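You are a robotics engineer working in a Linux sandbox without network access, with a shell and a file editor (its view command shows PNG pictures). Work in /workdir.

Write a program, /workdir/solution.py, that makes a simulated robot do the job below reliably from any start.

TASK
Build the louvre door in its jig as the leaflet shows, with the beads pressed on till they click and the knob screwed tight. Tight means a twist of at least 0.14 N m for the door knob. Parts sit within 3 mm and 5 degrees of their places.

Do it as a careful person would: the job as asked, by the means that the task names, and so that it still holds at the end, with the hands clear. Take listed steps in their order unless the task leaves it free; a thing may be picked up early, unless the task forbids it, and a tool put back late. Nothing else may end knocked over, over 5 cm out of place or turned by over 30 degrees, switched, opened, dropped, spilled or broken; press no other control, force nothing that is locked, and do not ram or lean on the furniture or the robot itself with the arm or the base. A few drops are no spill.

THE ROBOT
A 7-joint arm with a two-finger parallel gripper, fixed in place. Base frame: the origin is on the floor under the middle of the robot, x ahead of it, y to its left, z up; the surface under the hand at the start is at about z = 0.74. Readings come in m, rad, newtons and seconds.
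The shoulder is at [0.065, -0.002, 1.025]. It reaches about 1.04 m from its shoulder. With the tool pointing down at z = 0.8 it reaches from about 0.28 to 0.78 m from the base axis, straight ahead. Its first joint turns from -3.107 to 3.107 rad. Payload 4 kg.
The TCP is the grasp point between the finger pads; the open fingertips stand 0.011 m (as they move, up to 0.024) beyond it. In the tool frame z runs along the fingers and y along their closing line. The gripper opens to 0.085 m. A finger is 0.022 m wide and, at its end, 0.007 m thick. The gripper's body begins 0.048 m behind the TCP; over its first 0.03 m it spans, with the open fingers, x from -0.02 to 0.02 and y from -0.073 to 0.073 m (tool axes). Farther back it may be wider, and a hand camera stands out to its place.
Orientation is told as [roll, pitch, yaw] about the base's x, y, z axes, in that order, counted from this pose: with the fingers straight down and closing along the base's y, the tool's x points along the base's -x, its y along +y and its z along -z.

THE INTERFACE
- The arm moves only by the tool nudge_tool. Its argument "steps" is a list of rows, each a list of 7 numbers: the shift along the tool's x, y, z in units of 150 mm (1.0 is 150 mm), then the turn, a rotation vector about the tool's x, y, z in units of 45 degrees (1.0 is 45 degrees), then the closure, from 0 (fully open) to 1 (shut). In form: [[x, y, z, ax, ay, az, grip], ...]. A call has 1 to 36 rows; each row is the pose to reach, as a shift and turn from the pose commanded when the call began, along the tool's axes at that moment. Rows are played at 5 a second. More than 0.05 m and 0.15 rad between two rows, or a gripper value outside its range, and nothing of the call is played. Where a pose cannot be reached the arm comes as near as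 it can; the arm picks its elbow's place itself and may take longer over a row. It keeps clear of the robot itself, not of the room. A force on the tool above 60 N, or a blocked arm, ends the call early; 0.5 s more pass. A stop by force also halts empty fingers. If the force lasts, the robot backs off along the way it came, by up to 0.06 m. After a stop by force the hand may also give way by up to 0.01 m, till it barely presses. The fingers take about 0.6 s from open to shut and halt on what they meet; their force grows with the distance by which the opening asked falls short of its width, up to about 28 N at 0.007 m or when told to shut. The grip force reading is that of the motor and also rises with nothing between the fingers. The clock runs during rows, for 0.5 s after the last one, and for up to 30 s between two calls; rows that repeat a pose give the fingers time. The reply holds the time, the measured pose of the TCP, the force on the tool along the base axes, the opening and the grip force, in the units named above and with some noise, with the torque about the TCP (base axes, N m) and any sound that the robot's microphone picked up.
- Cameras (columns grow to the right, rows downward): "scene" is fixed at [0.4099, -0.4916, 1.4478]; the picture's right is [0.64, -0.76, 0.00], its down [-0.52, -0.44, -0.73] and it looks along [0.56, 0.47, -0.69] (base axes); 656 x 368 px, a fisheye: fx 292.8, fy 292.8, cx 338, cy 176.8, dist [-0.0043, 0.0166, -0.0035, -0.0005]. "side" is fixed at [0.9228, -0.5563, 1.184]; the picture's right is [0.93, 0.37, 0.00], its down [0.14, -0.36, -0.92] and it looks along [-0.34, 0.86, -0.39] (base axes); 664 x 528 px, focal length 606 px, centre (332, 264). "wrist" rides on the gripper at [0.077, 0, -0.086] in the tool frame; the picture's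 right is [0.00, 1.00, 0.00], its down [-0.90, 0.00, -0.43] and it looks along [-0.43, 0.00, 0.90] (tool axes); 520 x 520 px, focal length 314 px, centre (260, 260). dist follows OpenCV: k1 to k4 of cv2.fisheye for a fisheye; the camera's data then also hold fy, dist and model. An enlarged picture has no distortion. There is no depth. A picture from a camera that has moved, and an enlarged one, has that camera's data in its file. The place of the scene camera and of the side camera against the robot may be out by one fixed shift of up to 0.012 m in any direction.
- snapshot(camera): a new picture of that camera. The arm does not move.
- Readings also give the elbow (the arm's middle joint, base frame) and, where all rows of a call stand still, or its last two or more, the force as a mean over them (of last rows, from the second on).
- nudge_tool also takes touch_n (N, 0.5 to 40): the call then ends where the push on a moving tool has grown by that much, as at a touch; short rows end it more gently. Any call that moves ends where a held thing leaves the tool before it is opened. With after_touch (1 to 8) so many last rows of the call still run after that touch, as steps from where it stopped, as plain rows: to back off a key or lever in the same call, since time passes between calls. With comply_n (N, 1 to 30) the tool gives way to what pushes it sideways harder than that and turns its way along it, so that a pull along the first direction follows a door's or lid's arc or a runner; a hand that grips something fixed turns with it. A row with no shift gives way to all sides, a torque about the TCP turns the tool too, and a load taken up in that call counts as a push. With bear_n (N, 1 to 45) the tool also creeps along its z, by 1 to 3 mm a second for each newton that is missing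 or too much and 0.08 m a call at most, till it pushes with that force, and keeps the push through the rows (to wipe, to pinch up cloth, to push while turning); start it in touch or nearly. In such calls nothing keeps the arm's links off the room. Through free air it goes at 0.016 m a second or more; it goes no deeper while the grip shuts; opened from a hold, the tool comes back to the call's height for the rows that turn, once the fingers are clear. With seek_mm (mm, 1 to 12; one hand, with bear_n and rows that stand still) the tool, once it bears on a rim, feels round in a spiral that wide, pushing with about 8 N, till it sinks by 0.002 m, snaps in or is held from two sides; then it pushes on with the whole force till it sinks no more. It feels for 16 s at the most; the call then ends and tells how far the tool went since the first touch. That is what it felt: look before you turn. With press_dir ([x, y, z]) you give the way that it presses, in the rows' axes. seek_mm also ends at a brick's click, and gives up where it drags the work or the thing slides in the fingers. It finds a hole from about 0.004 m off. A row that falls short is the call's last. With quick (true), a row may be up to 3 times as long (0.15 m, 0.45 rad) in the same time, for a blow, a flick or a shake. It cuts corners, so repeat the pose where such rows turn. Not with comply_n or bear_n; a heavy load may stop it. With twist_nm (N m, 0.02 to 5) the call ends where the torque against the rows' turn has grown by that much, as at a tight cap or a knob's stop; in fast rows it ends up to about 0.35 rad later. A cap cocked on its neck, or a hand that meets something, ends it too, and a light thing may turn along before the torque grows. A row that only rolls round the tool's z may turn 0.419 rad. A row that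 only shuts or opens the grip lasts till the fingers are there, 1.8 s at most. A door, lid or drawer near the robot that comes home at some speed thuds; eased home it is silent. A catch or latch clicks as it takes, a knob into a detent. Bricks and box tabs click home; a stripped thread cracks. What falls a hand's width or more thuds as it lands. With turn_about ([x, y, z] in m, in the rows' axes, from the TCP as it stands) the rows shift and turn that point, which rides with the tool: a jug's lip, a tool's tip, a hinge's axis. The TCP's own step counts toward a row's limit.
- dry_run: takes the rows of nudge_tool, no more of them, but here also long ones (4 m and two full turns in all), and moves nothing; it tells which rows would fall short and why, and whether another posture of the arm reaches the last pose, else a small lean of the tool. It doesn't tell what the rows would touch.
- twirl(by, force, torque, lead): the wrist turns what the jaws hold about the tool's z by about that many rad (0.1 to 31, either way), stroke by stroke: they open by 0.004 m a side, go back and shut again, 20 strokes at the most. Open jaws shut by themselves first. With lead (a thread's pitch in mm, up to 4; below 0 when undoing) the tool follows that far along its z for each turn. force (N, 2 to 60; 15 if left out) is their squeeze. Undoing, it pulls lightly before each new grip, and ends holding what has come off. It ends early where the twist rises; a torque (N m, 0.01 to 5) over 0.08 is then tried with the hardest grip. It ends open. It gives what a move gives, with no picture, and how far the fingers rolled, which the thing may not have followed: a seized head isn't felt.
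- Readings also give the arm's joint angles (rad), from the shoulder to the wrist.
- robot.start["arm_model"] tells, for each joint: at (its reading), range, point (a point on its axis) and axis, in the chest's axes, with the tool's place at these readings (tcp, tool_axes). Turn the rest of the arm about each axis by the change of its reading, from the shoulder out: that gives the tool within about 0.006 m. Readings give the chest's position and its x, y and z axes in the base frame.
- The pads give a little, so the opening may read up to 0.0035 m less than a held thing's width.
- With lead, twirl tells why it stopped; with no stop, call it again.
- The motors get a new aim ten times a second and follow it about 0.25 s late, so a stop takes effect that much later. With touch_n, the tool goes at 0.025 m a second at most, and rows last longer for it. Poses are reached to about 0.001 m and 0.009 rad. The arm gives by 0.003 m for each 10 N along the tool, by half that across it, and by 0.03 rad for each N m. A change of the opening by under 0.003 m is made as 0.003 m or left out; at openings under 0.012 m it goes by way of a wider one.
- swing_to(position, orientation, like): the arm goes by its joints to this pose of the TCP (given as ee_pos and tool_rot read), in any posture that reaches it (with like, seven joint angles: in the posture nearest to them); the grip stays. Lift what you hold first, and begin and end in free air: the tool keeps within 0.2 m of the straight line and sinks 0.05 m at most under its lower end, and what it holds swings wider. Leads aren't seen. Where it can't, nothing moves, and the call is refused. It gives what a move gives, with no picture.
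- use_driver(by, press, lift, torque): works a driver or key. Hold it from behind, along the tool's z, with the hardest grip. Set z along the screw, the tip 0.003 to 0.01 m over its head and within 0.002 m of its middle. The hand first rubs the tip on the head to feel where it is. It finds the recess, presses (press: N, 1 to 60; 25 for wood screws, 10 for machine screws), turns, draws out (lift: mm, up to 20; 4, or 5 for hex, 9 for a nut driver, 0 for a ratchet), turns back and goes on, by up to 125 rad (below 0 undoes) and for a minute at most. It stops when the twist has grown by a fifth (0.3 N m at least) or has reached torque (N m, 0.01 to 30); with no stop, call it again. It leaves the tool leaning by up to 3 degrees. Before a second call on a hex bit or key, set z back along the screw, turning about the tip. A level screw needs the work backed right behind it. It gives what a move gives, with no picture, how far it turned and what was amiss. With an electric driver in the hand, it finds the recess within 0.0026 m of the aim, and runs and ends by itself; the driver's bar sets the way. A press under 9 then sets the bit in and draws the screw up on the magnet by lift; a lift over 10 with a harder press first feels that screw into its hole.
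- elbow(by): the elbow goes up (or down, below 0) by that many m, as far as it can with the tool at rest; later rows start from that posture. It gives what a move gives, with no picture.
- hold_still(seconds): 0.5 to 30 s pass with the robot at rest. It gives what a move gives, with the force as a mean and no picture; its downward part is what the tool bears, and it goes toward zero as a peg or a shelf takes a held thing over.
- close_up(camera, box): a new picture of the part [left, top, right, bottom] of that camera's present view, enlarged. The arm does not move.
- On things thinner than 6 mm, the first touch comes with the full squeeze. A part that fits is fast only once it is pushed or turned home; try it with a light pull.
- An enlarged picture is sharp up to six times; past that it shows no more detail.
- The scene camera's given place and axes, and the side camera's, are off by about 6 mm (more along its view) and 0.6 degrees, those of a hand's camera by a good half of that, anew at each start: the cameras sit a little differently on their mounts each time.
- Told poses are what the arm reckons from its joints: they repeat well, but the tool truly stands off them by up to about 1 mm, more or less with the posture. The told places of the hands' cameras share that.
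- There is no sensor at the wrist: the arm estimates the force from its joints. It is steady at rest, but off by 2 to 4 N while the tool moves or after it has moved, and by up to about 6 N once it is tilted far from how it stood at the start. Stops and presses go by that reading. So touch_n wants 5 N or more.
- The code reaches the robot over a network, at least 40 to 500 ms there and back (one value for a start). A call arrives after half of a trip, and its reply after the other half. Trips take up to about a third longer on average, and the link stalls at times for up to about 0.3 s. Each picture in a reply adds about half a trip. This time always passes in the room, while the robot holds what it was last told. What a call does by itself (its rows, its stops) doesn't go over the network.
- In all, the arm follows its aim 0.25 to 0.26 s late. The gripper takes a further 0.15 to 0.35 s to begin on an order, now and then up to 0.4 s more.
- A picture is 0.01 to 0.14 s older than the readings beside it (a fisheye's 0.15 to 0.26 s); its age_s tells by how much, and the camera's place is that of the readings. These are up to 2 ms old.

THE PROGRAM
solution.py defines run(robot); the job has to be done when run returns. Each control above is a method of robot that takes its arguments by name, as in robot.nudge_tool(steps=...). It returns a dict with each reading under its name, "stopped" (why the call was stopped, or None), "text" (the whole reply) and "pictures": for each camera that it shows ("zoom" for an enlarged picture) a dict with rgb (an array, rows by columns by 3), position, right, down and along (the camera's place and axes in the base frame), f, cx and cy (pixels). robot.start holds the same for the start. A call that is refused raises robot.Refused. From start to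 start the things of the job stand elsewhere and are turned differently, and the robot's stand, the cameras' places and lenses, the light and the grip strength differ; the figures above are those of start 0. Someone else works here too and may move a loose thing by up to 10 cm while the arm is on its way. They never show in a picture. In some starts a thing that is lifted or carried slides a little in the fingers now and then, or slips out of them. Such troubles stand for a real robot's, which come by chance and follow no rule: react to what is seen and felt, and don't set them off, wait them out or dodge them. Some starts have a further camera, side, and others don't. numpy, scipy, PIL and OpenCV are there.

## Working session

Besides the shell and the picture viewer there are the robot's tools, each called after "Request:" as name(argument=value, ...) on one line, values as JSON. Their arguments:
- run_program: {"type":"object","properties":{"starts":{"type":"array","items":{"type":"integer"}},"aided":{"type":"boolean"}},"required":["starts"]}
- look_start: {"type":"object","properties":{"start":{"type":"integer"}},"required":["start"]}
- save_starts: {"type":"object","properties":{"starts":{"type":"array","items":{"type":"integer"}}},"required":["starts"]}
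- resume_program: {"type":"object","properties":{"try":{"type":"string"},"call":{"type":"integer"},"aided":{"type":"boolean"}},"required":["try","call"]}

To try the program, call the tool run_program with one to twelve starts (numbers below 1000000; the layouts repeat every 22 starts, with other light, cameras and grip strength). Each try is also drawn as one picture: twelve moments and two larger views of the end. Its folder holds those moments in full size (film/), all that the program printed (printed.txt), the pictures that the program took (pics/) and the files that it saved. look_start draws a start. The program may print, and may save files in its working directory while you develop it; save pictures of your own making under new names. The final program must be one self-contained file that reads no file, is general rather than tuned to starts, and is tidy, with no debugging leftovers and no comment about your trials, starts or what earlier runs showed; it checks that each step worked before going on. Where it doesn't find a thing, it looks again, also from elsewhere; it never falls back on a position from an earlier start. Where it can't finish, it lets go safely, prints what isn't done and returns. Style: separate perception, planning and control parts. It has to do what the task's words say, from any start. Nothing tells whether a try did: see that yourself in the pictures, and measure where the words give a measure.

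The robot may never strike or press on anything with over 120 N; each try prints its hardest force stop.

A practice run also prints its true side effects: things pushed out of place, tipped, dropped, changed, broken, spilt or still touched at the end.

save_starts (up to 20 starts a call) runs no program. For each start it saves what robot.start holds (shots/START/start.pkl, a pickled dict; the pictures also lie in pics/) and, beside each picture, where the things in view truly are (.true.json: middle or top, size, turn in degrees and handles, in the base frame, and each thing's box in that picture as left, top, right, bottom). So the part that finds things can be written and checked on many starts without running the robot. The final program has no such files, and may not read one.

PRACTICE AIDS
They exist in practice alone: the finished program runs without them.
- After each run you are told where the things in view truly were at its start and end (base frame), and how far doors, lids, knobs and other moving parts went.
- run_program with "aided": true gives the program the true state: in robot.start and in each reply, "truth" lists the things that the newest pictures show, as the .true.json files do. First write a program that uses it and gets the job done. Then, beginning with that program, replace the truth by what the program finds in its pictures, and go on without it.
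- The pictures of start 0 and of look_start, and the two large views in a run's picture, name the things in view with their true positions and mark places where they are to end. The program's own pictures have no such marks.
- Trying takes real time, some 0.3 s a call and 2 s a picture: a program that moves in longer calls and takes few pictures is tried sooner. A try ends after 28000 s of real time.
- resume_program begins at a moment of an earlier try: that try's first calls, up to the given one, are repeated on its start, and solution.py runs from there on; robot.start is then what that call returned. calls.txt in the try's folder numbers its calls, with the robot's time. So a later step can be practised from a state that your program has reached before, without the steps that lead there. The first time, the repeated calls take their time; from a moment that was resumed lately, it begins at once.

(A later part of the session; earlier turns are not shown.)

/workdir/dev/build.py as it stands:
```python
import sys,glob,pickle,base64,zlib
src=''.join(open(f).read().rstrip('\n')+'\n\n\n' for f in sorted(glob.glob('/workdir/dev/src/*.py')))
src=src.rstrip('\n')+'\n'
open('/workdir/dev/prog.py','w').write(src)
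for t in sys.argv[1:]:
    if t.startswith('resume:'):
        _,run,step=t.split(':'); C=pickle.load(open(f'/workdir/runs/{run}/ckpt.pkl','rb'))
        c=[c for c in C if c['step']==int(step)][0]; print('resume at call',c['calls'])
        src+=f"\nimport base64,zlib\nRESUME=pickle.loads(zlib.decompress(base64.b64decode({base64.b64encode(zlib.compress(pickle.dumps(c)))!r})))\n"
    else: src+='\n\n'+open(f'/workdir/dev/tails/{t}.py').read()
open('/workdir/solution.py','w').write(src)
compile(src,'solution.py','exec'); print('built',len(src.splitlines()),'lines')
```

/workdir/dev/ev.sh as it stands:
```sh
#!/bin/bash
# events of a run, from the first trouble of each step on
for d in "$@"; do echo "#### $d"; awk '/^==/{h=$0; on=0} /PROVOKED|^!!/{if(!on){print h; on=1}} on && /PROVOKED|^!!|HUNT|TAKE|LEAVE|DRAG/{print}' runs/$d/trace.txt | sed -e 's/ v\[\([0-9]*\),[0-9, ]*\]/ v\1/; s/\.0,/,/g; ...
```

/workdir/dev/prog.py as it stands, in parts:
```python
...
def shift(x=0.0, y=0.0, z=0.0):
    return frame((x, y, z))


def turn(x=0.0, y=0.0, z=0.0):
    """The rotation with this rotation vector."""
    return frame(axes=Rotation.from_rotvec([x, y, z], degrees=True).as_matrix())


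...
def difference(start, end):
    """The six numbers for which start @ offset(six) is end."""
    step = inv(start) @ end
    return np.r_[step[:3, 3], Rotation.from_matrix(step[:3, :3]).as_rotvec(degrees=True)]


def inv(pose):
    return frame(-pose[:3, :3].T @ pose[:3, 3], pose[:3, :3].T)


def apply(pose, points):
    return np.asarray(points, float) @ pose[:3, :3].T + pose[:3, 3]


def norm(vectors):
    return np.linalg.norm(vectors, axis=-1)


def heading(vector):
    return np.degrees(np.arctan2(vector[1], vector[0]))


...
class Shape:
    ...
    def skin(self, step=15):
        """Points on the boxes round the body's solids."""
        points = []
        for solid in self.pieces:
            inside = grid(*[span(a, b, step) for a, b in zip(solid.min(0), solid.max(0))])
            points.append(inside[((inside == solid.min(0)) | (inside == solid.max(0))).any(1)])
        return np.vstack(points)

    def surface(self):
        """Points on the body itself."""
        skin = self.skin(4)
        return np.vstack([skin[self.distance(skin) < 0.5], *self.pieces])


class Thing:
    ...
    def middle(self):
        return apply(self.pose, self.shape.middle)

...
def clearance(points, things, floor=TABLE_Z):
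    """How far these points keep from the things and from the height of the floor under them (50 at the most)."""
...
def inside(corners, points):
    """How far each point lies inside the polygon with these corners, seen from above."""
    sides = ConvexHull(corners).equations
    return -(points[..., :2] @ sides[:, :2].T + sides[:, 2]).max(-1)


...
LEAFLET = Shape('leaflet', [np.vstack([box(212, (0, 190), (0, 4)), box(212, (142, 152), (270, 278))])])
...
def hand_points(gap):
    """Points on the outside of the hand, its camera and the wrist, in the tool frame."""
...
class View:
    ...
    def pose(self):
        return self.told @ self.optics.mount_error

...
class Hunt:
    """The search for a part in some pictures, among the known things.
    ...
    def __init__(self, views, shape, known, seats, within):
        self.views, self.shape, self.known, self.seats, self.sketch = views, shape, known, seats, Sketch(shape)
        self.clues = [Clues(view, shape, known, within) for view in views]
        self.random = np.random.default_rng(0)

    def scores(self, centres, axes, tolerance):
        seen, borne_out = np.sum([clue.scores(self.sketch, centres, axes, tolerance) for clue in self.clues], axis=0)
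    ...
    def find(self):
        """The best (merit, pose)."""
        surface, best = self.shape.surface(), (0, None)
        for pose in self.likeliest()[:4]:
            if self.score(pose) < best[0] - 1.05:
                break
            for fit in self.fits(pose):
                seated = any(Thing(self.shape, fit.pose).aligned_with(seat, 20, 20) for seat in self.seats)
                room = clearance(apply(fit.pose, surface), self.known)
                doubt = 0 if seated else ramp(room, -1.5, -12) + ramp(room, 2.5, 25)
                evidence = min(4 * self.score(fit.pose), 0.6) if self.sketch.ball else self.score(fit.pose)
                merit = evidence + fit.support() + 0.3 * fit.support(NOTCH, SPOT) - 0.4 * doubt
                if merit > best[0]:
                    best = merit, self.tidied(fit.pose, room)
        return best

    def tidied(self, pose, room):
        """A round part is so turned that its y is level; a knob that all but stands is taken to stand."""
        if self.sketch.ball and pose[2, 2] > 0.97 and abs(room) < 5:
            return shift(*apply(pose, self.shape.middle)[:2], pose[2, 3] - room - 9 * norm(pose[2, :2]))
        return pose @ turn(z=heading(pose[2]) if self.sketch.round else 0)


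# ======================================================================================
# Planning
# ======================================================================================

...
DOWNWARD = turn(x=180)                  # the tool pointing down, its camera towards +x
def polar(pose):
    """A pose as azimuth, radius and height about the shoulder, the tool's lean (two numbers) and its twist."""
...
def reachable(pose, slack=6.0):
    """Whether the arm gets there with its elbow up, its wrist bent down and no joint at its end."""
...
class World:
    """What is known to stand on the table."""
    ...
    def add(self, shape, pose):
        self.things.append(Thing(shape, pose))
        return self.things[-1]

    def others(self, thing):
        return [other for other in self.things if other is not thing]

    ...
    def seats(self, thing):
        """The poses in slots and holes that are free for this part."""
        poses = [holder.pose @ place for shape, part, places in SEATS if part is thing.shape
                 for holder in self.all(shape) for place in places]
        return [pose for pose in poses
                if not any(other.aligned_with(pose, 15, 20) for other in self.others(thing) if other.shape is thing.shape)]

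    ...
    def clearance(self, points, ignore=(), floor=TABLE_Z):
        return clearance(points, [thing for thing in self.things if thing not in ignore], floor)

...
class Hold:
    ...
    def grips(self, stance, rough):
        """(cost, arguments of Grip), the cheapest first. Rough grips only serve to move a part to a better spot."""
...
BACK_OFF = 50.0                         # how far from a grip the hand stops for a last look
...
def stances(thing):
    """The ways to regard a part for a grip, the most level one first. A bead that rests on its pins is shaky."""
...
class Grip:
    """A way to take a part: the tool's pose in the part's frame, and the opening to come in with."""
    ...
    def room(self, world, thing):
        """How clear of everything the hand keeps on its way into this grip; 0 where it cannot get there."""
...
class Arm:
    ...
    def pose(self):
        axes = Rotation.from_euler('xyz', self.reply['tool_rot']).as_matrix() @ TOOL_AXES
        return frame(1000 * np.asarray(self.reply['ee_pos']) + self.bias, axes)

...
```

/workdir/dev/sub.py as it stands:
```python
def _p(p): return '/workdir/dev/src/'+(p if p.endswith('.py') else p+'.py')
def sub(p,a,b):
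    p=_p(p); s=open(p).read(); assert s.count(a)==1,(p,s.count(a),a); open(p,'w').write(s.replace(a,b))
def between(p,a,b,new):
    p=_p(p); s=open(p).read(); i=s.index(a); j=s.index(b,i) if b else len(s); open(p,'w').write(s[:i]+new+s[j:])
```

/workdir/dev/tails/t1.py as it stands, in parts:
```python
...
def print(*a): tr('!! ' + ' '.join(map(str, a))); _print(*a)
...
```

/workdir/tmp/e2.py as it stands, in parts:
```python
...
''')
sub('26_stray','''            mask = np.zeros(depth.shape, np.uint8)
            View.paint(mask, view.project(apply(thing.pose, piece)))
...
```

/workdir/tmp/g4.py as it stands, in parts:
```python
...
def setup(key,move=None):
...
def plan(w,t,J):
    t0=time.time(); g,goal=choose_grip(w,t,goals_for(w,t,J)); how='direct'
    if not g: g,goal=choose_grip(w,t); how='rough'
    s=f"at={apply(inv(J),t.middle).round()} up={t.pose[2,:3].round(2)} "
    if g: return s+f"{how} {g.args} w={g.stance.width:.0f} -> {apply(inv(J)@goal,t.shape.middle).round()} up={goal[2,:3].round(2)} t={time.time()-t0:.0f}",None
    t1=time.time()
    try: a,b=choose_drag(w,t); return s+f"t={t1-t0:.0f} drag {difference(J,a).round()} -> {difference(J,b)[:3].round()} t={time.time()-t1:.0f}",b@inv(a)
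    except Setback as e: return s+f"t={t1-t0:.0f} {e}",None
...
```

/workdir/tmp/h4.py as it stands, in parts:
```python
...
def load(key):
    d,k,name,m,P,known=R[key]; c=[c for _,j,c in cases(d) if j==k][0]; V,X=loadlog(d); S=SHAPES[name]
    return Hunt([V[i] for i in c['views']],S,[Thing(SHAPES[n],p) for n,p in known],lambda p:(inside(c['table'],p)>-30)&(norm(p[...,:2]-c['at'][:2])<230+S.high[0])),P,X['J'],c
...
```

```bash
cd /workdir && cat > tmp/g5.py <<'E'
import sys; sys.path.insert(0,'/workdir/tmp')
from g4 import *
w,t,J=setup(sys.argv[1])
print('slat',t.middle.round(),polar(t.pose@DOWNWARD)[:2].round(), 'heading',heading(t.pose[:3,0]).round(), 'inside table',inside(w.table,t.middle).round())
for o in w.others(t):
    d=clearance(apply(t.pose,t.shape.skin()),[o],floor=0)
    if d<50 or o.shape is LEAFLET: print(o.shape.name,round(d,1),apply(inv(J),o.middle).round(),heading((inv(J)@o.pose)[:3,0]).round())
st=stances(t)[0]
import collections
C=collections.Counter()
for cost,a in st.hold.grips(st,True):
    g=Grip(st,*a); tool=st.pose@g.pose
    r=reachable(tool) and reachable(tool @ shift(*g.lift), 2) and reachable(tool @ shift(z=-BACK_OFF))
    bl=[o.shape.name for o in w.others(t) if clearance(apply(tool,hand_points(g.opening)),[o],floor=0)<0.6]
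    C[(r,tuple(bl))]+=1
print(C)
E
python3 tmp/g5.py 034_start153.4; bash dev/ev.sh 034_start153 | tail -30
```

```text
slat [664. 160. 743.] [ 13. 625.] heading -164.0 inside table 280.0
leaflet 30.9 [-58. 331. 127.] -1.0
peg block 49.7 [-410.  120.   -3.] 90.0
Counter({(np.False_, ()): 882, (False, ('leaflet',)): 204, (np.True_, ()): 174})
== 14 slat 7
 PROVOKED slat at [228. -16. 47.]
!! slat 7: the slat SLIP
 HUNT11 slat v164 m=1.37 sc=0.46 at=[330.5 -67.6 22.5] up=[-0.19 0.01 0.98] yaw=-88
 TAKE slat at=[330.5 -67.6 22.5] up=[-0.19 0.01 0.98] yaw=-88 (0, 21, 9, 180, 0, 0, 0) w=6.0
== 17 far bead
 PROVOKED bead at [18. 104. 61.]
!! far bead: the bead SLIP
 HUNT12 bead v185 m=1.28 sc=0.39 at=[155.6 97.7 40.3] up=[-0. 0.69 0.72] yaw=179
 TAKE bead at=[155.6 97.7 40.3] up=[-0. 0.69 0.72] yaw=179 (-28, 1.5, 16, 0, 0, 16, 0) w=22.8
 LEAVE at=[344.8 21.1 11.5] up=[0. 0.69 0.72] yaw=0
 TAKE bead at=[344.5 21. 4.1] up=[0. 0. 1.] yaw=-179 (-28, 1.5, 16, 180, 0, 0, 0) w=24.0
== 18 near bead
 PROVOKED bead at [285. 61. 62.]
!! near bead: the bead SLIP
 HUNT13 bead v204 m=1.23 sc=0.34 at=[341.7 76.4 2.9] up=[-0. 0.07 1. ] yaw=-7
 HUNT14 bead v208 m=1.13 sc=0.33 at=[341.6 75.8 5. ] up=[-0. -0.49 0.87] yaw=173
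 HUNT15 bead v212 m=1.30 sc=0.37 at=[341.1 76. 4.7] up=[-0. -0.13 0.99] yaw=-7
 TAKE bead at=[341.1 76. 4.7] up=[-0. -0.13 0.99] yaw=-7 (28, 1.5, 16, 0, -10, 0, 0) w=24.0
== 19 knob
 PROVOKED knob at [-4. 188. 78.]
!! knob: the knob SLIP
 HUNT16 knob v227 m=1.02 sc=0.15 at=[60.4 215.6 1.8] up=[0.1 -0. -1. ] yaw=-127
 HUNT17 knob v231 m=0.99 sc=0.21 at=[64.4 203.7 3.7] up=[0.99 0. -0.13] yaw=125
 HUNT18 knob v235 m=1.33 sc=0.26 at=[58. 210.2 0.3] up=[0.95 0. 0.31] yaw=-43
 TAKE knob at=[58. 210.2 0.3] up=[0.95 0. 0.31] yaw=-43 (0, 3, 10, 0, -50, 0, 0) w=31.8
 LEAVE at=[-508. 106.4 4.1] up=[0. 0. 1.] yaw=132
 TAKE knob at=[-507.5 108.7 4.1] up=[-0. -0. 1.] yaw=132 (0, 10, 20, 45, 0, 0, 0) w=31.8
== 21 clearing off
!! The door is built.
```

```bash
cd /workdir && cat >> tmp/g5.py <<'E'
print(t.pose.round(3), apply(t.pose,np.vstack(t.shape.solids))[:,2].min())
for cost,a in st.hold.grips(st,True)[:400]:
    g=Grip(st,*a); tool=st.pose@g.pose
    if reachable(tool) and a[0]==0: print(a, round(w.clearance(apply(tool,hand_points(g.opening)),[t]),2), round(float(g.room(w,t)),2))
E
python3 tmp/g5.py 034_start153.4 | head -30; bash dev/ev.sh 034_start153 | head -40; cat dev/src/22_fit.py
```

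```text
slat [664. 160. 743.] [ 13. 625.] heading -164.0 inside table 280.0
leaflet 30.9 [-58. 331. 127.] -1.0
peg block 49.7 [-410.  120.   -3.] 90.0
Counter({(np.False_, ()): 882, (False, ('leaflet',)): 204, (np.True_, ()): 174})
[[ -0.96   0.01  -0.28 668.06]
 [ -0.28  -0.03   0.96 145.42]
 [ -0.     1.     0.04 742.03]
 [  0.     0.     0.     1.  ]] 739.0796038312649
(0, 0.7, 14, 180, 0, 0, 0) 0.86 0.0
(0, 0.7, 8, 180, 0, 0, 0) 0.15 0.0
(0, 0.7, 14, 180, -10, 0, 0) 0.83 0.0
(0, 0.7, 14, 180, 10, 0, 0) 0.83 0.0
(0, 0.7, 4, 180, 0, 0, 0) -0.23 0.0
(0, 1.8, 14, 180, 0, 0, 0) 1.96 0.0
(0, 0.7, 8, 180, -10, 0, 0) 0.13 0.0
(0, 0.7, 8, 180, 10, 0, 0) 0.13 0.0
(0, 1.8, 8, 180, 0, 0, 0) 1.25 0.0
(0, 0.7, 14, 180, -20, 0, 0) 0.76 0.0
(0, 0.7, 4, 180, -10, 0, 0) -0.24 0.0
(0, 0.7, 4, 180, 10, 0, 0) -0.24 0.0
(0, 1.8, 14, 180, -10, 0, 0) 1.93 0.0
(0, 1.8, 14, 180, 10, 0, 0) 1.93 0.0
(0, 1.8, 4, 180, 0, 0, 0) 0.87 0.0
(0, 0.7, 8, 180, -20, 0, 0) 0.1 0.0
(0, 1.8, 8, 180, -10, 0, 0) 1.23 0.0
(0, 1.8, 8, 180, 10, 0, 0) 1.23 0.0
(0, 0.7, 4, 180, -20, 0, 0) -0.26 0.0
(0, 1.8, 14, 180, -20, 0, 0) 1.86 0.0
(0, 1.8, 4, 180, -10, 0, 0) 0.86 0.0
(0, 1.8, 4, 180, 10, 0, 0) 0.86 0.0
#### 034_start153
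== 4 peg 1
 PROVOKED peg at [-157. -72. 44.]
!! peg 1: the peg SLIP
 HUNT0 peg v41 m=1.40 sc=0.45 at=[-218.2 6.3 -8.7] up=[1. 0. 0.01] yaw=-33
 TAKE peg at=[-218.2 6.3 -8.7] up=[1. 0. 0.01] yaw=-33 (0, 1.8, 14, 180, 40, 0, 0) w=8.0
 LEAVE at=[-508. 106.4 9.1] up=[0. 0. 1.] yaw=132
 HUNT1 peg v51 m=1.44 sc=0.51 at=[-508.7 106.3 8.1] up=[0.01 0. 1. ] yaw=-150
 TAKE peg at=[-508.7 106.3 8.1] up=[0.01 0. 1. ] yaw=-150 (0, 30, 14, 90, 0, 0, 0) w=8.0
== 10 slat 3
 PROVOKED slat at [147. 0. 48.]
!! slat 3: the slat SLIP
 HUNT2 slat v82 m=1.29 sc=0.33 at=[177.8 -14.7 24. ] up=[0. -0.01 1. ] yaw=-91
 TAKE slat at=[177.8 -14.7 24. ] up=[0. -0.01 1. ] yaw=-91 (0, 21, 9, 180, 0, -8, 0) w=6.0
 LEAVE at=[-326.5 190.8 3.1] up=[0. 0. 1.] yaw=-74
 HUNT3 slat v91 m=1.33 sc=0.41 at=[-313.7 194.2 -9.5] up=[-0. 1. 0.05] yaw=-74
 DRAG slat [-314. 194. 18.] -> [-308. 175. 18.]
 HUNT4 slat v99 m=1.37 sc=0.41 at=[-309.9 179.5 -9.4] up=[-0. 1. 0.04] yaw=-74
 TAKE slat at=[-309.9 179.5 -9.4] up=[-0. 1. 0.04] yaw=-74 (0, 1.8, 14, 180, -10, 0, -12) w=30.0
!! slat 3: the fingers have missed the slat
 HUNT5 slat v108 m=1.26 sc=0.39 at=[-322.2 179. -9. ] up=[-0. -1. -0.06] yaw=103
 TAKE slat at=[-322.2 179. -9. ] up=[-0. -1. -0.06] yaw=103 (0, 1.8, 14, 0, -10, 0, 12) w=30.0
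!! slat 3: the fingers have missed the slat
 HUNT6 slat v117 m=1.25 sc=0.37 at=[-313.3 185. -9.2] up=[-0. 1. 0.05] yaw=-73
 HUNT7 slat v121 m=1.20 sc=0.32 at=[-313.2 184.8 -9.6] up=[0. -1. 0.05] yaw=107
 HUNT8 slat v125 m=1.26 sc=0.34 at=[-314. 185. -9.2] up=[-0.01 1. 0.05] yaw=107
 TAKE slat at=[-314. 185. -9.2] up=[-0.01 1. 0.05] yaw=107 (-40, 1.8, 14, 0, 0, 0, 0) w=30.0
== 11 slat 4
 PROVOKED slat at [224. -32. 73.]
!! slat 4: the slat SLIP
 HUNT9 slat v137 m=1.42 sc=0.44 at=[321. -96.2 17.7] up=[0. 0.17 0.98] yaw=90
 TAKE slat at=[321. -96.2 17.7] up=[0. 0.17 0.98] yaw=90 (0, 21, 4, 0, 0, -8, 0) w=6.0
 LEAVE at=[-326.5 190.8 3.1] up=[0. 0. 1.] yaw=106
 HUNT10 slat v146 m=1.36 sc=0.40 at=[-325. 191.8 1.8] up=[-0. -0. 1.] yaw=106
 TAKE slat at=[-325. 191.8 1.8] up=[-0. -0. 1.] yaw=106 (0, 21, 9, 0, 0, 0, 0) w=6.0
== 14 slat 7
 PROVOKED slat at [228. -16. 47.]
!! slat 7: the slat SLIP
 HUNT11 slat v164 m=1.37 sc=0.46 at=[330.5 -67.6 22.5] up=[-0.19 0.01 0.98] yaw=-88
 TAKE slat at=[330.5 -67.6 22.5] up=[-0.19 0.01 0.98] yaw=-88 (0, 21, 9, 180, 0, 0, 0) w=6.0
# ---- fitting a shape to the edges in pictures ----------------------------------------

OUTLINE, NOTCH, SPOT = range(3)


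def along_edges(view, pose, starts, ends, pitch=6):
    """Points along these edges of a shape: (points, their edge's index, share of a full sample)."""
    length = norm(view.project(apply(pose, ends)) - view.project(apply(pose, starts)))
    counts = np.clip(np.round(length / pitch), 1, 300).astype(int)
    edge = np.repeat(np.arange(len(starts)), counts)
    part = np.concatenate([(np.arange(n) + 0.5) / n for n in counts])
    return starts[edge] + part[:, None] * (ends - starts)[edge], edge, np.minimum(length / pitch, 1)[edge]


def normals_in_picture(view, pose, starts, ends, beside):
    """Unit normals of these edges in the picture, pointing away from the points `beside` them."""
    a, b, c = (view.project(apply(pose, points)) for points in (starts, ends, beside))
    normals = (b - a)[:, ::-1] * (1, -1) / np.maximum(norm(b - a), 1e-9)[:, None]
    return normals * np.where(((c - a) * normals).sum(1) > 0, -1, 1)[:, None]


class Edges:
    """Samples of the edges that a shape at some pose should show in one picture."""

    def __init__(self, view, shape, pose, covered):
        self.view = view
        groups = self.outline(shape, pose) + self.marks(shape, pose)
        points, normals, weights, kinds = (np.concatenate(column) for column in zip(*groups))
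        pixels = view.project(apply(pose, points))
        clear = view.sample(pixels[:, None] + normals[:, None] * [[-2], [0], [2]], covered, 1).max(1) == 0
        clear &= apply(inv(view.pose) @ pose, points)[:, 2] < view.sample(pixels[None], view.depth)[0] + 3
        self.points, self.normals, self.weights, self.kinds = points[clear], normals[clear], weights[clear], kinds[clear]
        self.pixels = pixels[clear]
        self.scale = view.scale(apply(pose, self.points))
        self.covered = covered

    def outline(self, shape, pose):
        hulls, groups = [], []
        for solid in shape.solids:
            pixels = self.view.project(apply(pose, solid))
            starts = solid[cv2.convexHull(pixels.astype(np.float32), returnPoints=False).ravel()]
            ends = np.roll(starts, -1, axis=0)
            normals = normals_in_picture(self.view, pose, starts, ends, np.tile(solid.mean(0), (len(starts), 1)))
            hulls.append((starts, ends, normals, (normals * self.view.project(apply(pose, starts))).sum(1)))
        for own in hulls:
            points, edge, weights = along_edges(self.view, pose, own[0], own[1])
            outside = self.view.project(apply(pose, points)) + 0.5 * own[2][edge]
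            keep = np.ones(len(points), bool)
            for other in hulls:
                keep &= (outside @ other[2].T > other[3]).any(1)
            groups.append((points[keep], own[2][edge][keep], weights[keep], np.full(keep.sum(), OUTLINE)))
        return groups

    def marks(self, shape, pose):
        """Notches and the rims of spots that face the camera; their normals point to the brighter side."""
        eye = apply(inv(pose), self.view.pose[:3, 3])
        from_above, from_below = eye[2] > shape.high[2] + 20, eye[2] < -0.5 * norm(eye)
        lines = [(NOTCH, a, b, np.add(a, dark)) for a, b, dark in shape.notches if from_above]
        for centre, radius, sign in shape.spots:
            if from_above if centre[2] > 0 else from_below:
                rim = centre + np.c_[ring(radius / np.cos(np.pi / 24), 24), np.zeros(24)]
                lines += [(SPOT, a, b, a + sign * (a - centre)) for a, b in zip(rim, np.roll(rim, -1, axis=0))]
        if not lines:
            return []
        kinds, starts, ends, darker = (np.array(column) for column in zip(*lines))
        points, edge, weights = along_edges(self.view, pose, starts, ends, pitch=3)
        return [(points, normals_in_picture(self.view, pose, starts, ends, darker)[edge], weights, kinds[edge])]

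    def responses(self, reach):
        """Offsets along the normals (pixels), how much each looks like the edge expected, and the glare there."""
        half = np.ceil(reach * np.median(self.scale) + 1.5)
        steps = np.arange(-half - 4, half + 4.1, 0.5)
        across = self.pixels[:, None] + self.normals[:, None] * steps[:, None]
        tangents = self.normals[:, None, ::-1] * (1, -1)
        colours = np.mean([self.view.sample(across + k * tangents) for k in (-1.2, 0, 1.2)], axis=0)
        slope = 2 * gaussian_filter1d(colours, 2, axis=1, order=1)
        inside = np.roll(gaussian_filter1d(colours, 2, axis=1), 5, axis=1) + 6
        warm = np.log(inside[..., 0] / inside[..., 2]) - self.view.optics.table_colour[:2] @ (1, -1)
        burnt_out = ramp(colours[..., :2].min(2), 243, 252)
        woody = np.maximum(ramp(warm, 0.1, 0.25), np.roll(burnt_out, 5, axis=1))
        response = np.where((self.kinds == OUTLINE)[:, None], norm(slope) * (0.2 + 0.8 * woody),
                            np.maximum(slope.sum(2), 0) / np.sqrt(3))
        response /= 20 + gaussian_filter1d(colours.mean(2), 4, axis=1) / 8
        response *= self.view.sample(across, self.covered, 1) == 0
        glare = 0.7 * (np.roll(burnt_out, 4, axis=1) - np.roll(burnt_out, -4, axis=1))
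        return steps[8:-8], response[:, 8:-8], glare[:, 8:-8]

    def measure(self, reach):
        """Finds for each sample the edge within `reach` millimetres of it."""
        self.targets = self.strength = np.zeros(len(self.points))
        if not len(self.points):
            return self
        steps, response, glare = self.responses(reach)
        peaks = (response >= np.roll(response, 1, 1)) & (response > np.roll(response, -1, 1))
        peaks[:, [0, -1]] = False
        merit = peaks * np.sqrt(response) * np.exp(-0.7 * (steps / steps[-1]) ** 2)
        rows, best = np.arange(len(merit)), np.clip(merit.argmax(1), 1, len(steps) - 2)
        before, peak, after = (response[rows, best + k] for k in (-1, 0, 1))
        found = steps[best] + 0.25 * np.clip((after - before) / np.maximum(2 * peak - before - after, 1e-6), -1, 1)
        self.targets = (self.pixels * self.normals).sum(1) + found - glare[rows, best]
        self.strength = ramp(peak, 0.07, 0.3) * (merit.max(1) > 0)
        return self

    def misses(self, pose):
        """Distances (mm) of the samples from the edges found, were the shape at this pose."""
        return ((self.view.project(apply(pose, self.points)) * self.normals).sum(1) - self.targets) / self.scale

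    def residuals(self, pose, tolerance):
        """The misses, weighted so that a least-squares fit heeds far-off edges little."""
        spread = np.hypot(tolerance, 0.35 / self.scale)
        misses = self.misses(pose) / spread
        weight = self.weights * self.strength * np.where(self.kinds == SPOT, 2, 1)
        return np.sign(misses) * np.sqrt(weight * np.log1p(misses ** 2))

    def agreement(self, pose):
        """For each sample, whether a clear edge lies where the pose has it."""
        return ramp(self.strength, 0.1, 0.4) * (abs(self.misses(pose)) < np.hypot(0.45, 0.9 / self.scale))


class Fit:
    """The pose at which a shape matches some pictures best, starting from a guess.

    `freedom` tells how far each of the pose's six numbers may be off, in the frame `pivot` of the shape.
    `screens` are things that hide it.
    """

    def __init__(self, views, shape, guess, freedom, reach=4.0, screens=(), pivot=np.eye(4)):
        self.shape, self.pose = shape, guess
        freedom, amounts = np.asarray(freedom, float), np.zeros(6)
        covers = [view.covered(screens) for view in views]
        about, back = guess @ pivot, inv(pivot)

        def posed(values):
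            return about @ offset(values * freedom) @ back

        for step in (reach, reach, reach / 2, min(reach / 2, 1.2), 0.7, 0.5):
            self.edges = [Edges(v, shape, self.pose, c).measure(step) for v, c in zip(views, covers)]
            amounts = least_squares(
                lambda values: np.concatenate([values] + [e.residuals(posed(values), step / 4) for e in self.edges]),
                amounts, method='lm', max_nfev=60, diff_step=None).x
            self.pose = posed(amounts)
        self.weights = np.concatenate([e.weights for e in self.edges])
        self.kinds = np.concatenate([e.kinds for e in self.edges])
        self.agreed = np.concatenate([e.agreement(self.pose) for e in self.edges])

    def support(self, *kinds):
        """The share of the edges in view (of these kinds) that the pictures bear out."""
        weights = self.weights * (np.isin(self.kinds, kinds) if kinds else 1)
        return float(weights @ self.agreed / (weights.sum() + 3))

    def marks_agree(self):
        """Whether the notches and holes of a stile or rail are where they belong, which its outline does not tell."""
        if self.shape in STILES:
            return self.support(NOTCH) > 0.55 and self.support(SPOT) > 0.35
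        return self.shape is not RAIL or self.support(SPOT) > 0.6


def best_fit(views, guesses, freedom, **options):
    """The best of the fits that start from these things."""
    fits = [Fit(views, guess.shape, guess.pose, freedom, **options) for guess in guesses]
    return max(fits, key=lambda fit: fit.support() + fit.support(NOTCH, SPOT))


def first_good_fit(views, shape, guesses, freedom, **options):
    """The fit from the first of these poses that is well borne out, or else the best one."""
    best = None
    for guess in guesses:
        fit = Fit(views, shape, guess, freedom, reach=3, **options)
        best = fit if best is None or fit.support() > best.support() + 0.03 else best
        if best.support() > 0.8:
            break
    return best


def calibrate(views, guess):
    """Finds the camera's error of mounting from pictures of the empty jig; returns the jig's pose and the fit's error."""
    optics = views[0].optics
    poses = [Fit([view], JIG, guess, (8, 8, 3, 1, 1, 2), reach=8).pose for view in views]
    freedom, values = np.array([4, 4, 4, 0.5, 0.5, 0.5, 10, 10, 1, 0.05, 0.05, 3]), np.zeros(12)
    for reach in (1.5, 0.8):
        edges = [Edges(view, JIG, pose, view.hidden).measure(reach) for view, pose in zip(views, poses)]

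        def residuals(values, tolerance):
            optics.mount_error = offset((values * freedom)[:6])
            pose = guess @ offset((values * freedom)[6:])
            return np.concatenate([3 * values] + [e.residuals(pose, tolerance) * np.where(e.kinds == SPOT, 1, 0.4)
                                                  for e in edges])

        for tolerance in (5, 0.5):
            values = least_squares(residuals, values, args=(tolerance,), method='lm').x
        residuals(values, 1)
        poses = [guess @ offset((values * freedom)[6:])] * len(views)
    misses = np.concatenate([e.misses(poses[0])[e.strength > 0.3] for e in edges])
    return poses[0], np.median(abs(misses)) if len(misses) > 100 else np.inf


def reconcile(accounts):
    """The two shifts, in the base frame and in the tool frame, that lead from the first pose of each pair to the second."""
    terms = np.vstack([np.c_[np.eye(3), read[:3, :3]] for read, _ in accounts] + [np.diag([0.2, 0.2, 1, 0.1, 0.1, 0.05])])
    gaps = np.concatenate([told[:3, 3] - read[:3, 3] for read, told in accounts] + [np.zeros(6)])
    return np.linalg.lstsq(terms, gaps, rcond=None)[0].reshape(2, 3)
```

```bash
cd /workdir && python3 - <<'E'
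import sys; sys.path.insert(0,'dev')
from sub import *
between('26_stray','    def tidied(self, pose, room):',None,'''    def tidied(self, pose, room):
        """A round part is so turned that its y is level; a part that all but rests flat on something is taken to do so."""
        if self.sketch.ball and pose[2, 2] > 0.97 and abs(room) < 5:
            return shift(*apply(pose, self.shape.middle)[:2], pose[2, 3] - room - 9 * norm(pose[2, :2]))
        pose, middle = pose @ turn(z=heading(pose[2]) if self.sketch.round else 0), shift(*self.shape.middle)
        flat = pose @ middle @ turn(*np.degrees(np.cross(pose[2, :3].round(), pose[2, :3]))) @ inv(middle)
        body = apply(flat, self.surface)
        lifts = [lift for lift in np.arange(-2, 2.1, 0.25) if 0 <= clearance(body + (0, 0, lift), self.known) < 0.3]
        return shift(z=lifts[0]) @ flat if lifts and norm(body - apply(pose, self.surface)).max() < 1.6 else pose
''')
sub('26_stray','''        self.random = np.random.default_rng(0)

    def scores(self, centres''','''        self.surface, self.random = shape.surface(), np.random.default_rng(0)

    def scores(self, centres''')
sub('26_stray','''        surface, best = self.shape.surface(), (0, None)
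''','''        best = (0, None)
''')
sub('26_stray','room = clearance(apply(fit.pose, surface), self.known)','room = clearance(apply(fit.pose, self.surface), self.known)')
E
python3 dev/build.py log trace t1
cat > tmp/g6.py <<'E'
import sys; sys.path.insert(0,'/workdir/tmp')
from g4 import *
import glob
def tid(w,t):
    h=Hunt([],t.shape,w.others(t),w.seats(t),None)
    return h.tidied(t.pose,clearance(apply(t.pose,h.surface),h.known))
def run(key):
    w,t,J=setup(key); p=tid(w,t); ch=difference(t.pose,p); d=apply(p,t.shape.middle)-t.middle
    a=plan(w,t,J)[0] if len(sys.argv)>1 and sys.argv[1]=='both' else ''
    t.pose=p
    return f'{key} {t.shape.name} dz={d[2]:.1f} rot={norm(ch[3:]):.1f} {a}\n     -> {plan(w,t,J)[0]}'
if __name__=='__main__':
    with Pool(2) as p:
        for s in p.imap(run,[k for k in sys.argv[1:] if k!='both']): print(s,flush=True)
E
timeout 560 python3 tmp/g6.py 034_start153.{0,3,4,5,6,7,8} 034_start147.5; grep -h HUNT runs/034_start1*/trace.txt | wc -l
```

```text
built 2260 lines
034_start153.0 peg dz=1.0 rot=0.7 
     -> at=[-218.    6.   -8.] up=[1. 0. 0.] rough (0.0, 0.7, 14.0, 180.0, 40.0, 0.0, 0.0) w=8 -> [-508.  106.    9.] up=[0. 0. 1.] t=12
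034_start153.3 slat dz=0.8 rot=2.7 
     -> at=[-314.  194.   -9.] up=[-0.  1.  0.] direct (0.0, 0.7, 14.0, 180.0, 0.0, 0.0, 0.0) w=30 -> [116.   0.  32.] up=[-0.   -0.71  0.71] t=2
034_start153.4 slat dz=0.5 rot=2.0 
     -> at=[-310.  180.   -9.] up=[-0.  1.  0.] direct (0.0, 0.7, 14.0, 180.0, 0.0, 0.0, 0.0) w=30 -> [116.   0.  32.] up=[-0.   -0.71  0.71] t=2
034_start153.5 slat dz=0.2 rot=3.2 
     -> at=[-322.  179.   -9.] up=[-0. -1. -0.] direct (0.0, 0.7, 14.0, 0.0, 0.0, 0.0, 0.0) w=30 -> [116.   0.  32.] up=[0.   0.71 0.71] t=2
034_start153.6 slat dz=0.5 rot=3.0 
     -> at=[-313.  185.   -9.] up=[-0.  1.  0.] direct (0.0, 0.7, 14.0, 180.0, 0.0, 0.0, 0.0) w=30 -> [116.   0.  32.] up=[-0.   -0.71  0.71] t=2
034_start153.7 slat dz=0.8 rot=3.1 
     -> at=[-313.  185.   -9.] up=[ 0. -1.  0.] direct (0.0, 0.7, 14.0, 0.0, 0.0, 0.0, 0.0) w=30 -> [116.   0.  32.] up=[0.   0.71 0.71] t=2
034_start153.8 slat dz=0.5 rot=2.7 
     -> at=[-314.  185.   -9.] up=[-0.  1.  0.] direct (0.0, 0.7, 14.0, 0.0, 0.0, 0.0, 0.0) w=30 -> [116.   0.  32.] up=[0.   0.71 0.71] t=1
034_start147.5 slat dz=0.8 rot=1.6 
     -> at=[246. -80.  15.] up=[ 0.  1. -0.] t=3 drag [246. -80.  42. 127. 127.  -0.] -> [ 196. -142.   42.] t=5
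166
```

```bash
cd /workdir && cat > tmp/g7.py <<'E'
import sys; sys.path.insert(0,'/workdir/tmp')
from g6 import *
for run in sorted(glob.glob('runs/034_start*')):
    L,X=pickle.load(open(run+'/log.pkl','rb')); del L
    c=None; out=[]
    for k,h in enumerate(X.get('hunts',[])):
        if h.get('pose') is None: continue
        w=World()
        for n,p in h['known']: w.add(SHAPES[n],p)
        t=w.add(SHAPES[h['name']],h['pose']); p=tid(w,t); ch=difference(t.pose,p); d=apply(p,t.shape.middle)-t.middle
        if norm(d)>0 or norm(ch[3:])>0.01: out.append(f"{k}:{t.shape.name[:5]} z={t.middle[2]-752:.0f}{d[2]:+.1f} r{np.degrees(np.arccos(min(1,p[2,:3]@t.pose[2,:3]))):.0f}")
    print(run[-3:],'; '.join(out),flush=True)
E
timeout 560 python3 tmp/g7.py
```

```text
146 
147 0:peg z=-8+0.2 r0; 1:peg z=8+0.8 r0; 2:peg z=-9+1.0 r1; 3:peg z=-8+0.5 r1; 4:peg z=8+0.8 r0; 5:slat z=14+0.8 r2; 7:slat z=-9-0.2 r2; 8:slat z=-9-0.2 r3; 9:slat z=46-0.8 r3; 15:knob z=52+1.1 r0
148 0:knob  z=25-0.5 r0; 1:plain z=25-0.5 r0; 2:rail z=2+0.8 r0; 3:rail z=1+1.8 r0; 7:peg z=-9+1.2 r1; 8:peg z=8+1.0 r1; 9:peg z=-9+0.8 r0; 10:peg z=8+1.2 r1; 13:slat z=25+2.0 r0; 18:knob z=2+1.8 r1; 19:knob z=2+1.8 r1; 20:knob z=3+1.5 r0; 21:knob z=2+1.8 r1; 22:knob z=3+1.2 r2
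149 0:knob  z=3-0.2 r1; 1:plain z=4-0.5 r0; 2:rail z=3+0.2 r0; 3:rail z=4-0.8 r0; 4:rail z=3+0.2 r1; 5:rail z=3+0.2 r0; 6:rail z=3+0.5 r0
150 6:slat z=14+0.8 r1; 7:bead z=3+1.5 r0; 8:knob z=4+0.0 r0
151 0:slat z=26+1.0 r0
152 0:peg z=34+0.2 r0; 1:peg z=8+0.8 r0; 6:slat z=26+1.0 r0; 14:bead z=3+1.2 r1; 16:bead z=3+1.0 r2; 18:knob z=3+0.8 r4; 20:knob z=3+1.5 r2
153 0:peg z=-9+1.0 r1; 1:peg z=8+1.2 r0; 2:slat z=24+1.0 r1; 3:slat z=-10+0.8 r3; 4:slat z=-9+0.5 r2; 5:slat z=-9+0.2 r3; 6:slat z=-9+0.5 r3; 7:slat z=-10+0.8 r3; 8:slat z=-9+0.5 r3; 10:slat z=2+1.5 r0; 12:bead z=40+1.2 r1; 13:bead z=3+1.2 r4
154 18:slat z=-9+0.0 r1; 19:bead z=3+1.2 r0; 20:knob z=4-0.0 r0
155 0:knob  z=4-0.8 r1; 1:plain z=4-1.0 r0; 3:peg z=-8+0.5 r1; 4:peg z=8+1.0 r1
156 4:peg z=-8+0.2 r0; 5:peg z=8+0.8 r0; 6:peg z=9+0.8 r3; 7:peg z=9+0.5 r1; 9:slat z=26+1.5 r1; 10:slat z=14+1.0 r2; 17:bead z=3+0.8 r0; 18:knob z=4+0.0 r0
157 0:peg z=-8+0.0 r0; 1:peg z=-8+0.2 r2; 2:peg z=-8+0.5 r1; 3:peg z=-8+0.5 r1
```

```bash
cd /workdir && cat dev/tails/drop.py dev/tails/x6.py dev/tails/t1.py && python3 dev/build.py log trace t1 drop x6
```

```text
# practice only: lets go of a carried part after a random way
RNG = [None]; BUDGET = [None]; WANT = [lambda name: None]
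_play0 = Arm.play
def _play(s, poses, rest=1, **o):
    poses = list(poses)
    if s.held and BUDGET[0] is not None and 'bear_n' not in o:
        prev = s.aim
        for k, p in enumerate(poses):
            BUDGET[0] -= norm(p[:3, 3] - prev[:3, 3]); prev = p
            if BUDGET[0] < 0:
                BUDGET[0] = None; lost, s.held = s.held, None
                go = (poses + [poses[-1]] * 4)[:k + 4]
                if k > 24: _play0(s, go[:k - 8], 0, **o); go = go[k - 8:]; k = 8
                if 'touch_n' in o: go = go[:k + 1] + [go[k]] * 3
                rows = s.rows(go); c = float(np.clip(1 - (s.gap + 5) / FULL_GAP, 0, 1))
                for r in rows[max(k - 1, 0):]: r[6] = c
                s.call('nudge_tool', steps=rows, **o); s.aim = s.pose; s.closure = c
                at = apply(s.pose, lost.position)
                s.line(shift(z=12) @ s.aim)
                tr(f'  PROVOKED {lost.shape.name} at {apply(inv(B[0].jig), at).round()}')
                raise Dropped(lost.shape.name, at)
    return _play0(s, poses, rest, **o)
Arm.play = _play
_take1 = Handler.take
def _take_d(s, thing, grip):
    if RNG[0] is None: RNG[0] = np.random.default_rng(int(abs(s.arm.pose[:3, 3]).sum() * 1000) % 100000)
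    BUDGET[0] = WANT[0](thing.shape.name)
    return _take1(s, thing, grip)
Handler.take = _take_d
ODDS = {'knob stile': .1, 'plain stile': .1, 'rail': .15, 'peg': .25, 'slat': .22, 'bead': .4, 'knob': .8}
WAYS = {'slat': (45, 240), 'bead': (20, 300), 'knob': (25, 400)}
DONE = set(); ATTEMPTS = 5; BEGAN = [0]
def _want(name):
    if STEP[0] in DONE: return None
    DONE.add(STEP[0])
    return RNG[0].uniform(*WAYS.get(name, (25, 350))) if RNG[0].random() < ODDS[name] else None
WANT[0] = _want
def _att6(s, name, *a):
    BEGAN[0] = CALLS[0]
    return _att(s, name, *a)
Builder.attempt = _att6
_call6 = Arm.call
def _capped(s, *a, **k):
    if CALLS[0] - BEGAN[0] > 420: raise RuntimeError('too many calls')
    return _call6(s, *a, **k)
Arm.call = _capped
def print(*a): tr('!! ' + ' '.join(map(str, a))); (_print(*a) if ':' not in a[0] or a[0].startswith('Not') else None)
RESUME = None
CKPT = []
def checkpoint(step):
    b = B[0]; a = b.arm; T = b.world.things
    CKPT.append(pickle.loads(pickle.dumps(dict(step=step, calls=CALLS[0], things=[(t.shape.name, t.pose) for t in T], marks=[(t.astray, t.tries) for t in T], fitted={k: T.index(t) for k, t in b.world.fitted.items() if t in T},
        arm=(a.aim, a.bias, a.closure, a.accounts), optics=vars(a.optics), jig=b.jig, table=b.world.table, clutter=b.world.clutter))))
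    pickle.dump(CKPT, open('ckpt.pkl', 'wb'))
def restore(c):
    b = B[0]; a = b.arm; S = {s.name: s for s in globals().values() if isinstance(s, Shape)}
    for (n, p), m in zip(c['things'], c['marks']): t = b.world.add(S[n], p); t.astray, t.tries = m
    b.world.fitted = {k: b.world.things[i] for k, i in c['fitted'].items()}
    a.aim, a.bias, a.closure, a.accounts = c['arm']; vars(a.optics).update(c['optics']); b.jig, b.world.table, b.world.clutter = c['jig'], c['table'], c['clutter']; CALLS[0] = c['calls']
_print = print
def print(*a): tr('!! ' + ' '.join(map(str, a))); _print(*a)
_wrap(Handler, 'press', lambda s, r, *a, **k: tr(f'  press height {r:.2f}'))
_wrap(Builder, 'push_slat', lambda s, r, *a, **k: tr(f'  push short {r:.2f}'))
_ginit = Grip.__init__
def _grip_init(s, a, *args): _ginit(s, a, *args); s.args = args
Grip.__init__ = _grip_init
_take = Handler.take
def _taken(s, thing, grip): tr(f'  TAKE {thing.shape.name} {where(thing.shape, thing.pose)} {tuple(map(float, grip.args))} w={grip.stance.width:.1f}'); return _take(s, thing, grip)
Handler.take = _taken
_leave = Handler.leave
def _left(s, spot): tr(f'  LEAVE {where(s.taken.shape, spot)}'); return _leave(s, spot)
Handler.leave = _left
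_steps = Builder.steps; _attempt = Builder.attempt
STEP = [-1]; LAST = 99
def _att(s, name, *a):
    names = [n for n, *_ in _steps(s)] + ['clearing off']; STEP[0] = k = names.index(name) - 1
    if k >= 0 and not s.arm.held: checkpoint(k)
    tr(f'== {k} {name}')
    return _attempt(s, name, *a)
Builder.attempt = _att
Builder.steps = lambda s: _steps(s)[RESUME['step'] + 1 if RESUME else 0:LAST + 2]
def run(robot):
    b = B[0] = Builder(Counting(robot))
    try:
        if RESUME: restore(RESUME)
        b.build()
    except Exception as e:
        import traceback; tr(traceback.format_exc()); print('END', repr(e))
    save()
_wrap(Arm, 'unwind', lambda s, r: tr(f"  UNWOUND q={np.round(s.reply['joint angles'], 1)}"))
built 2311 lines
```

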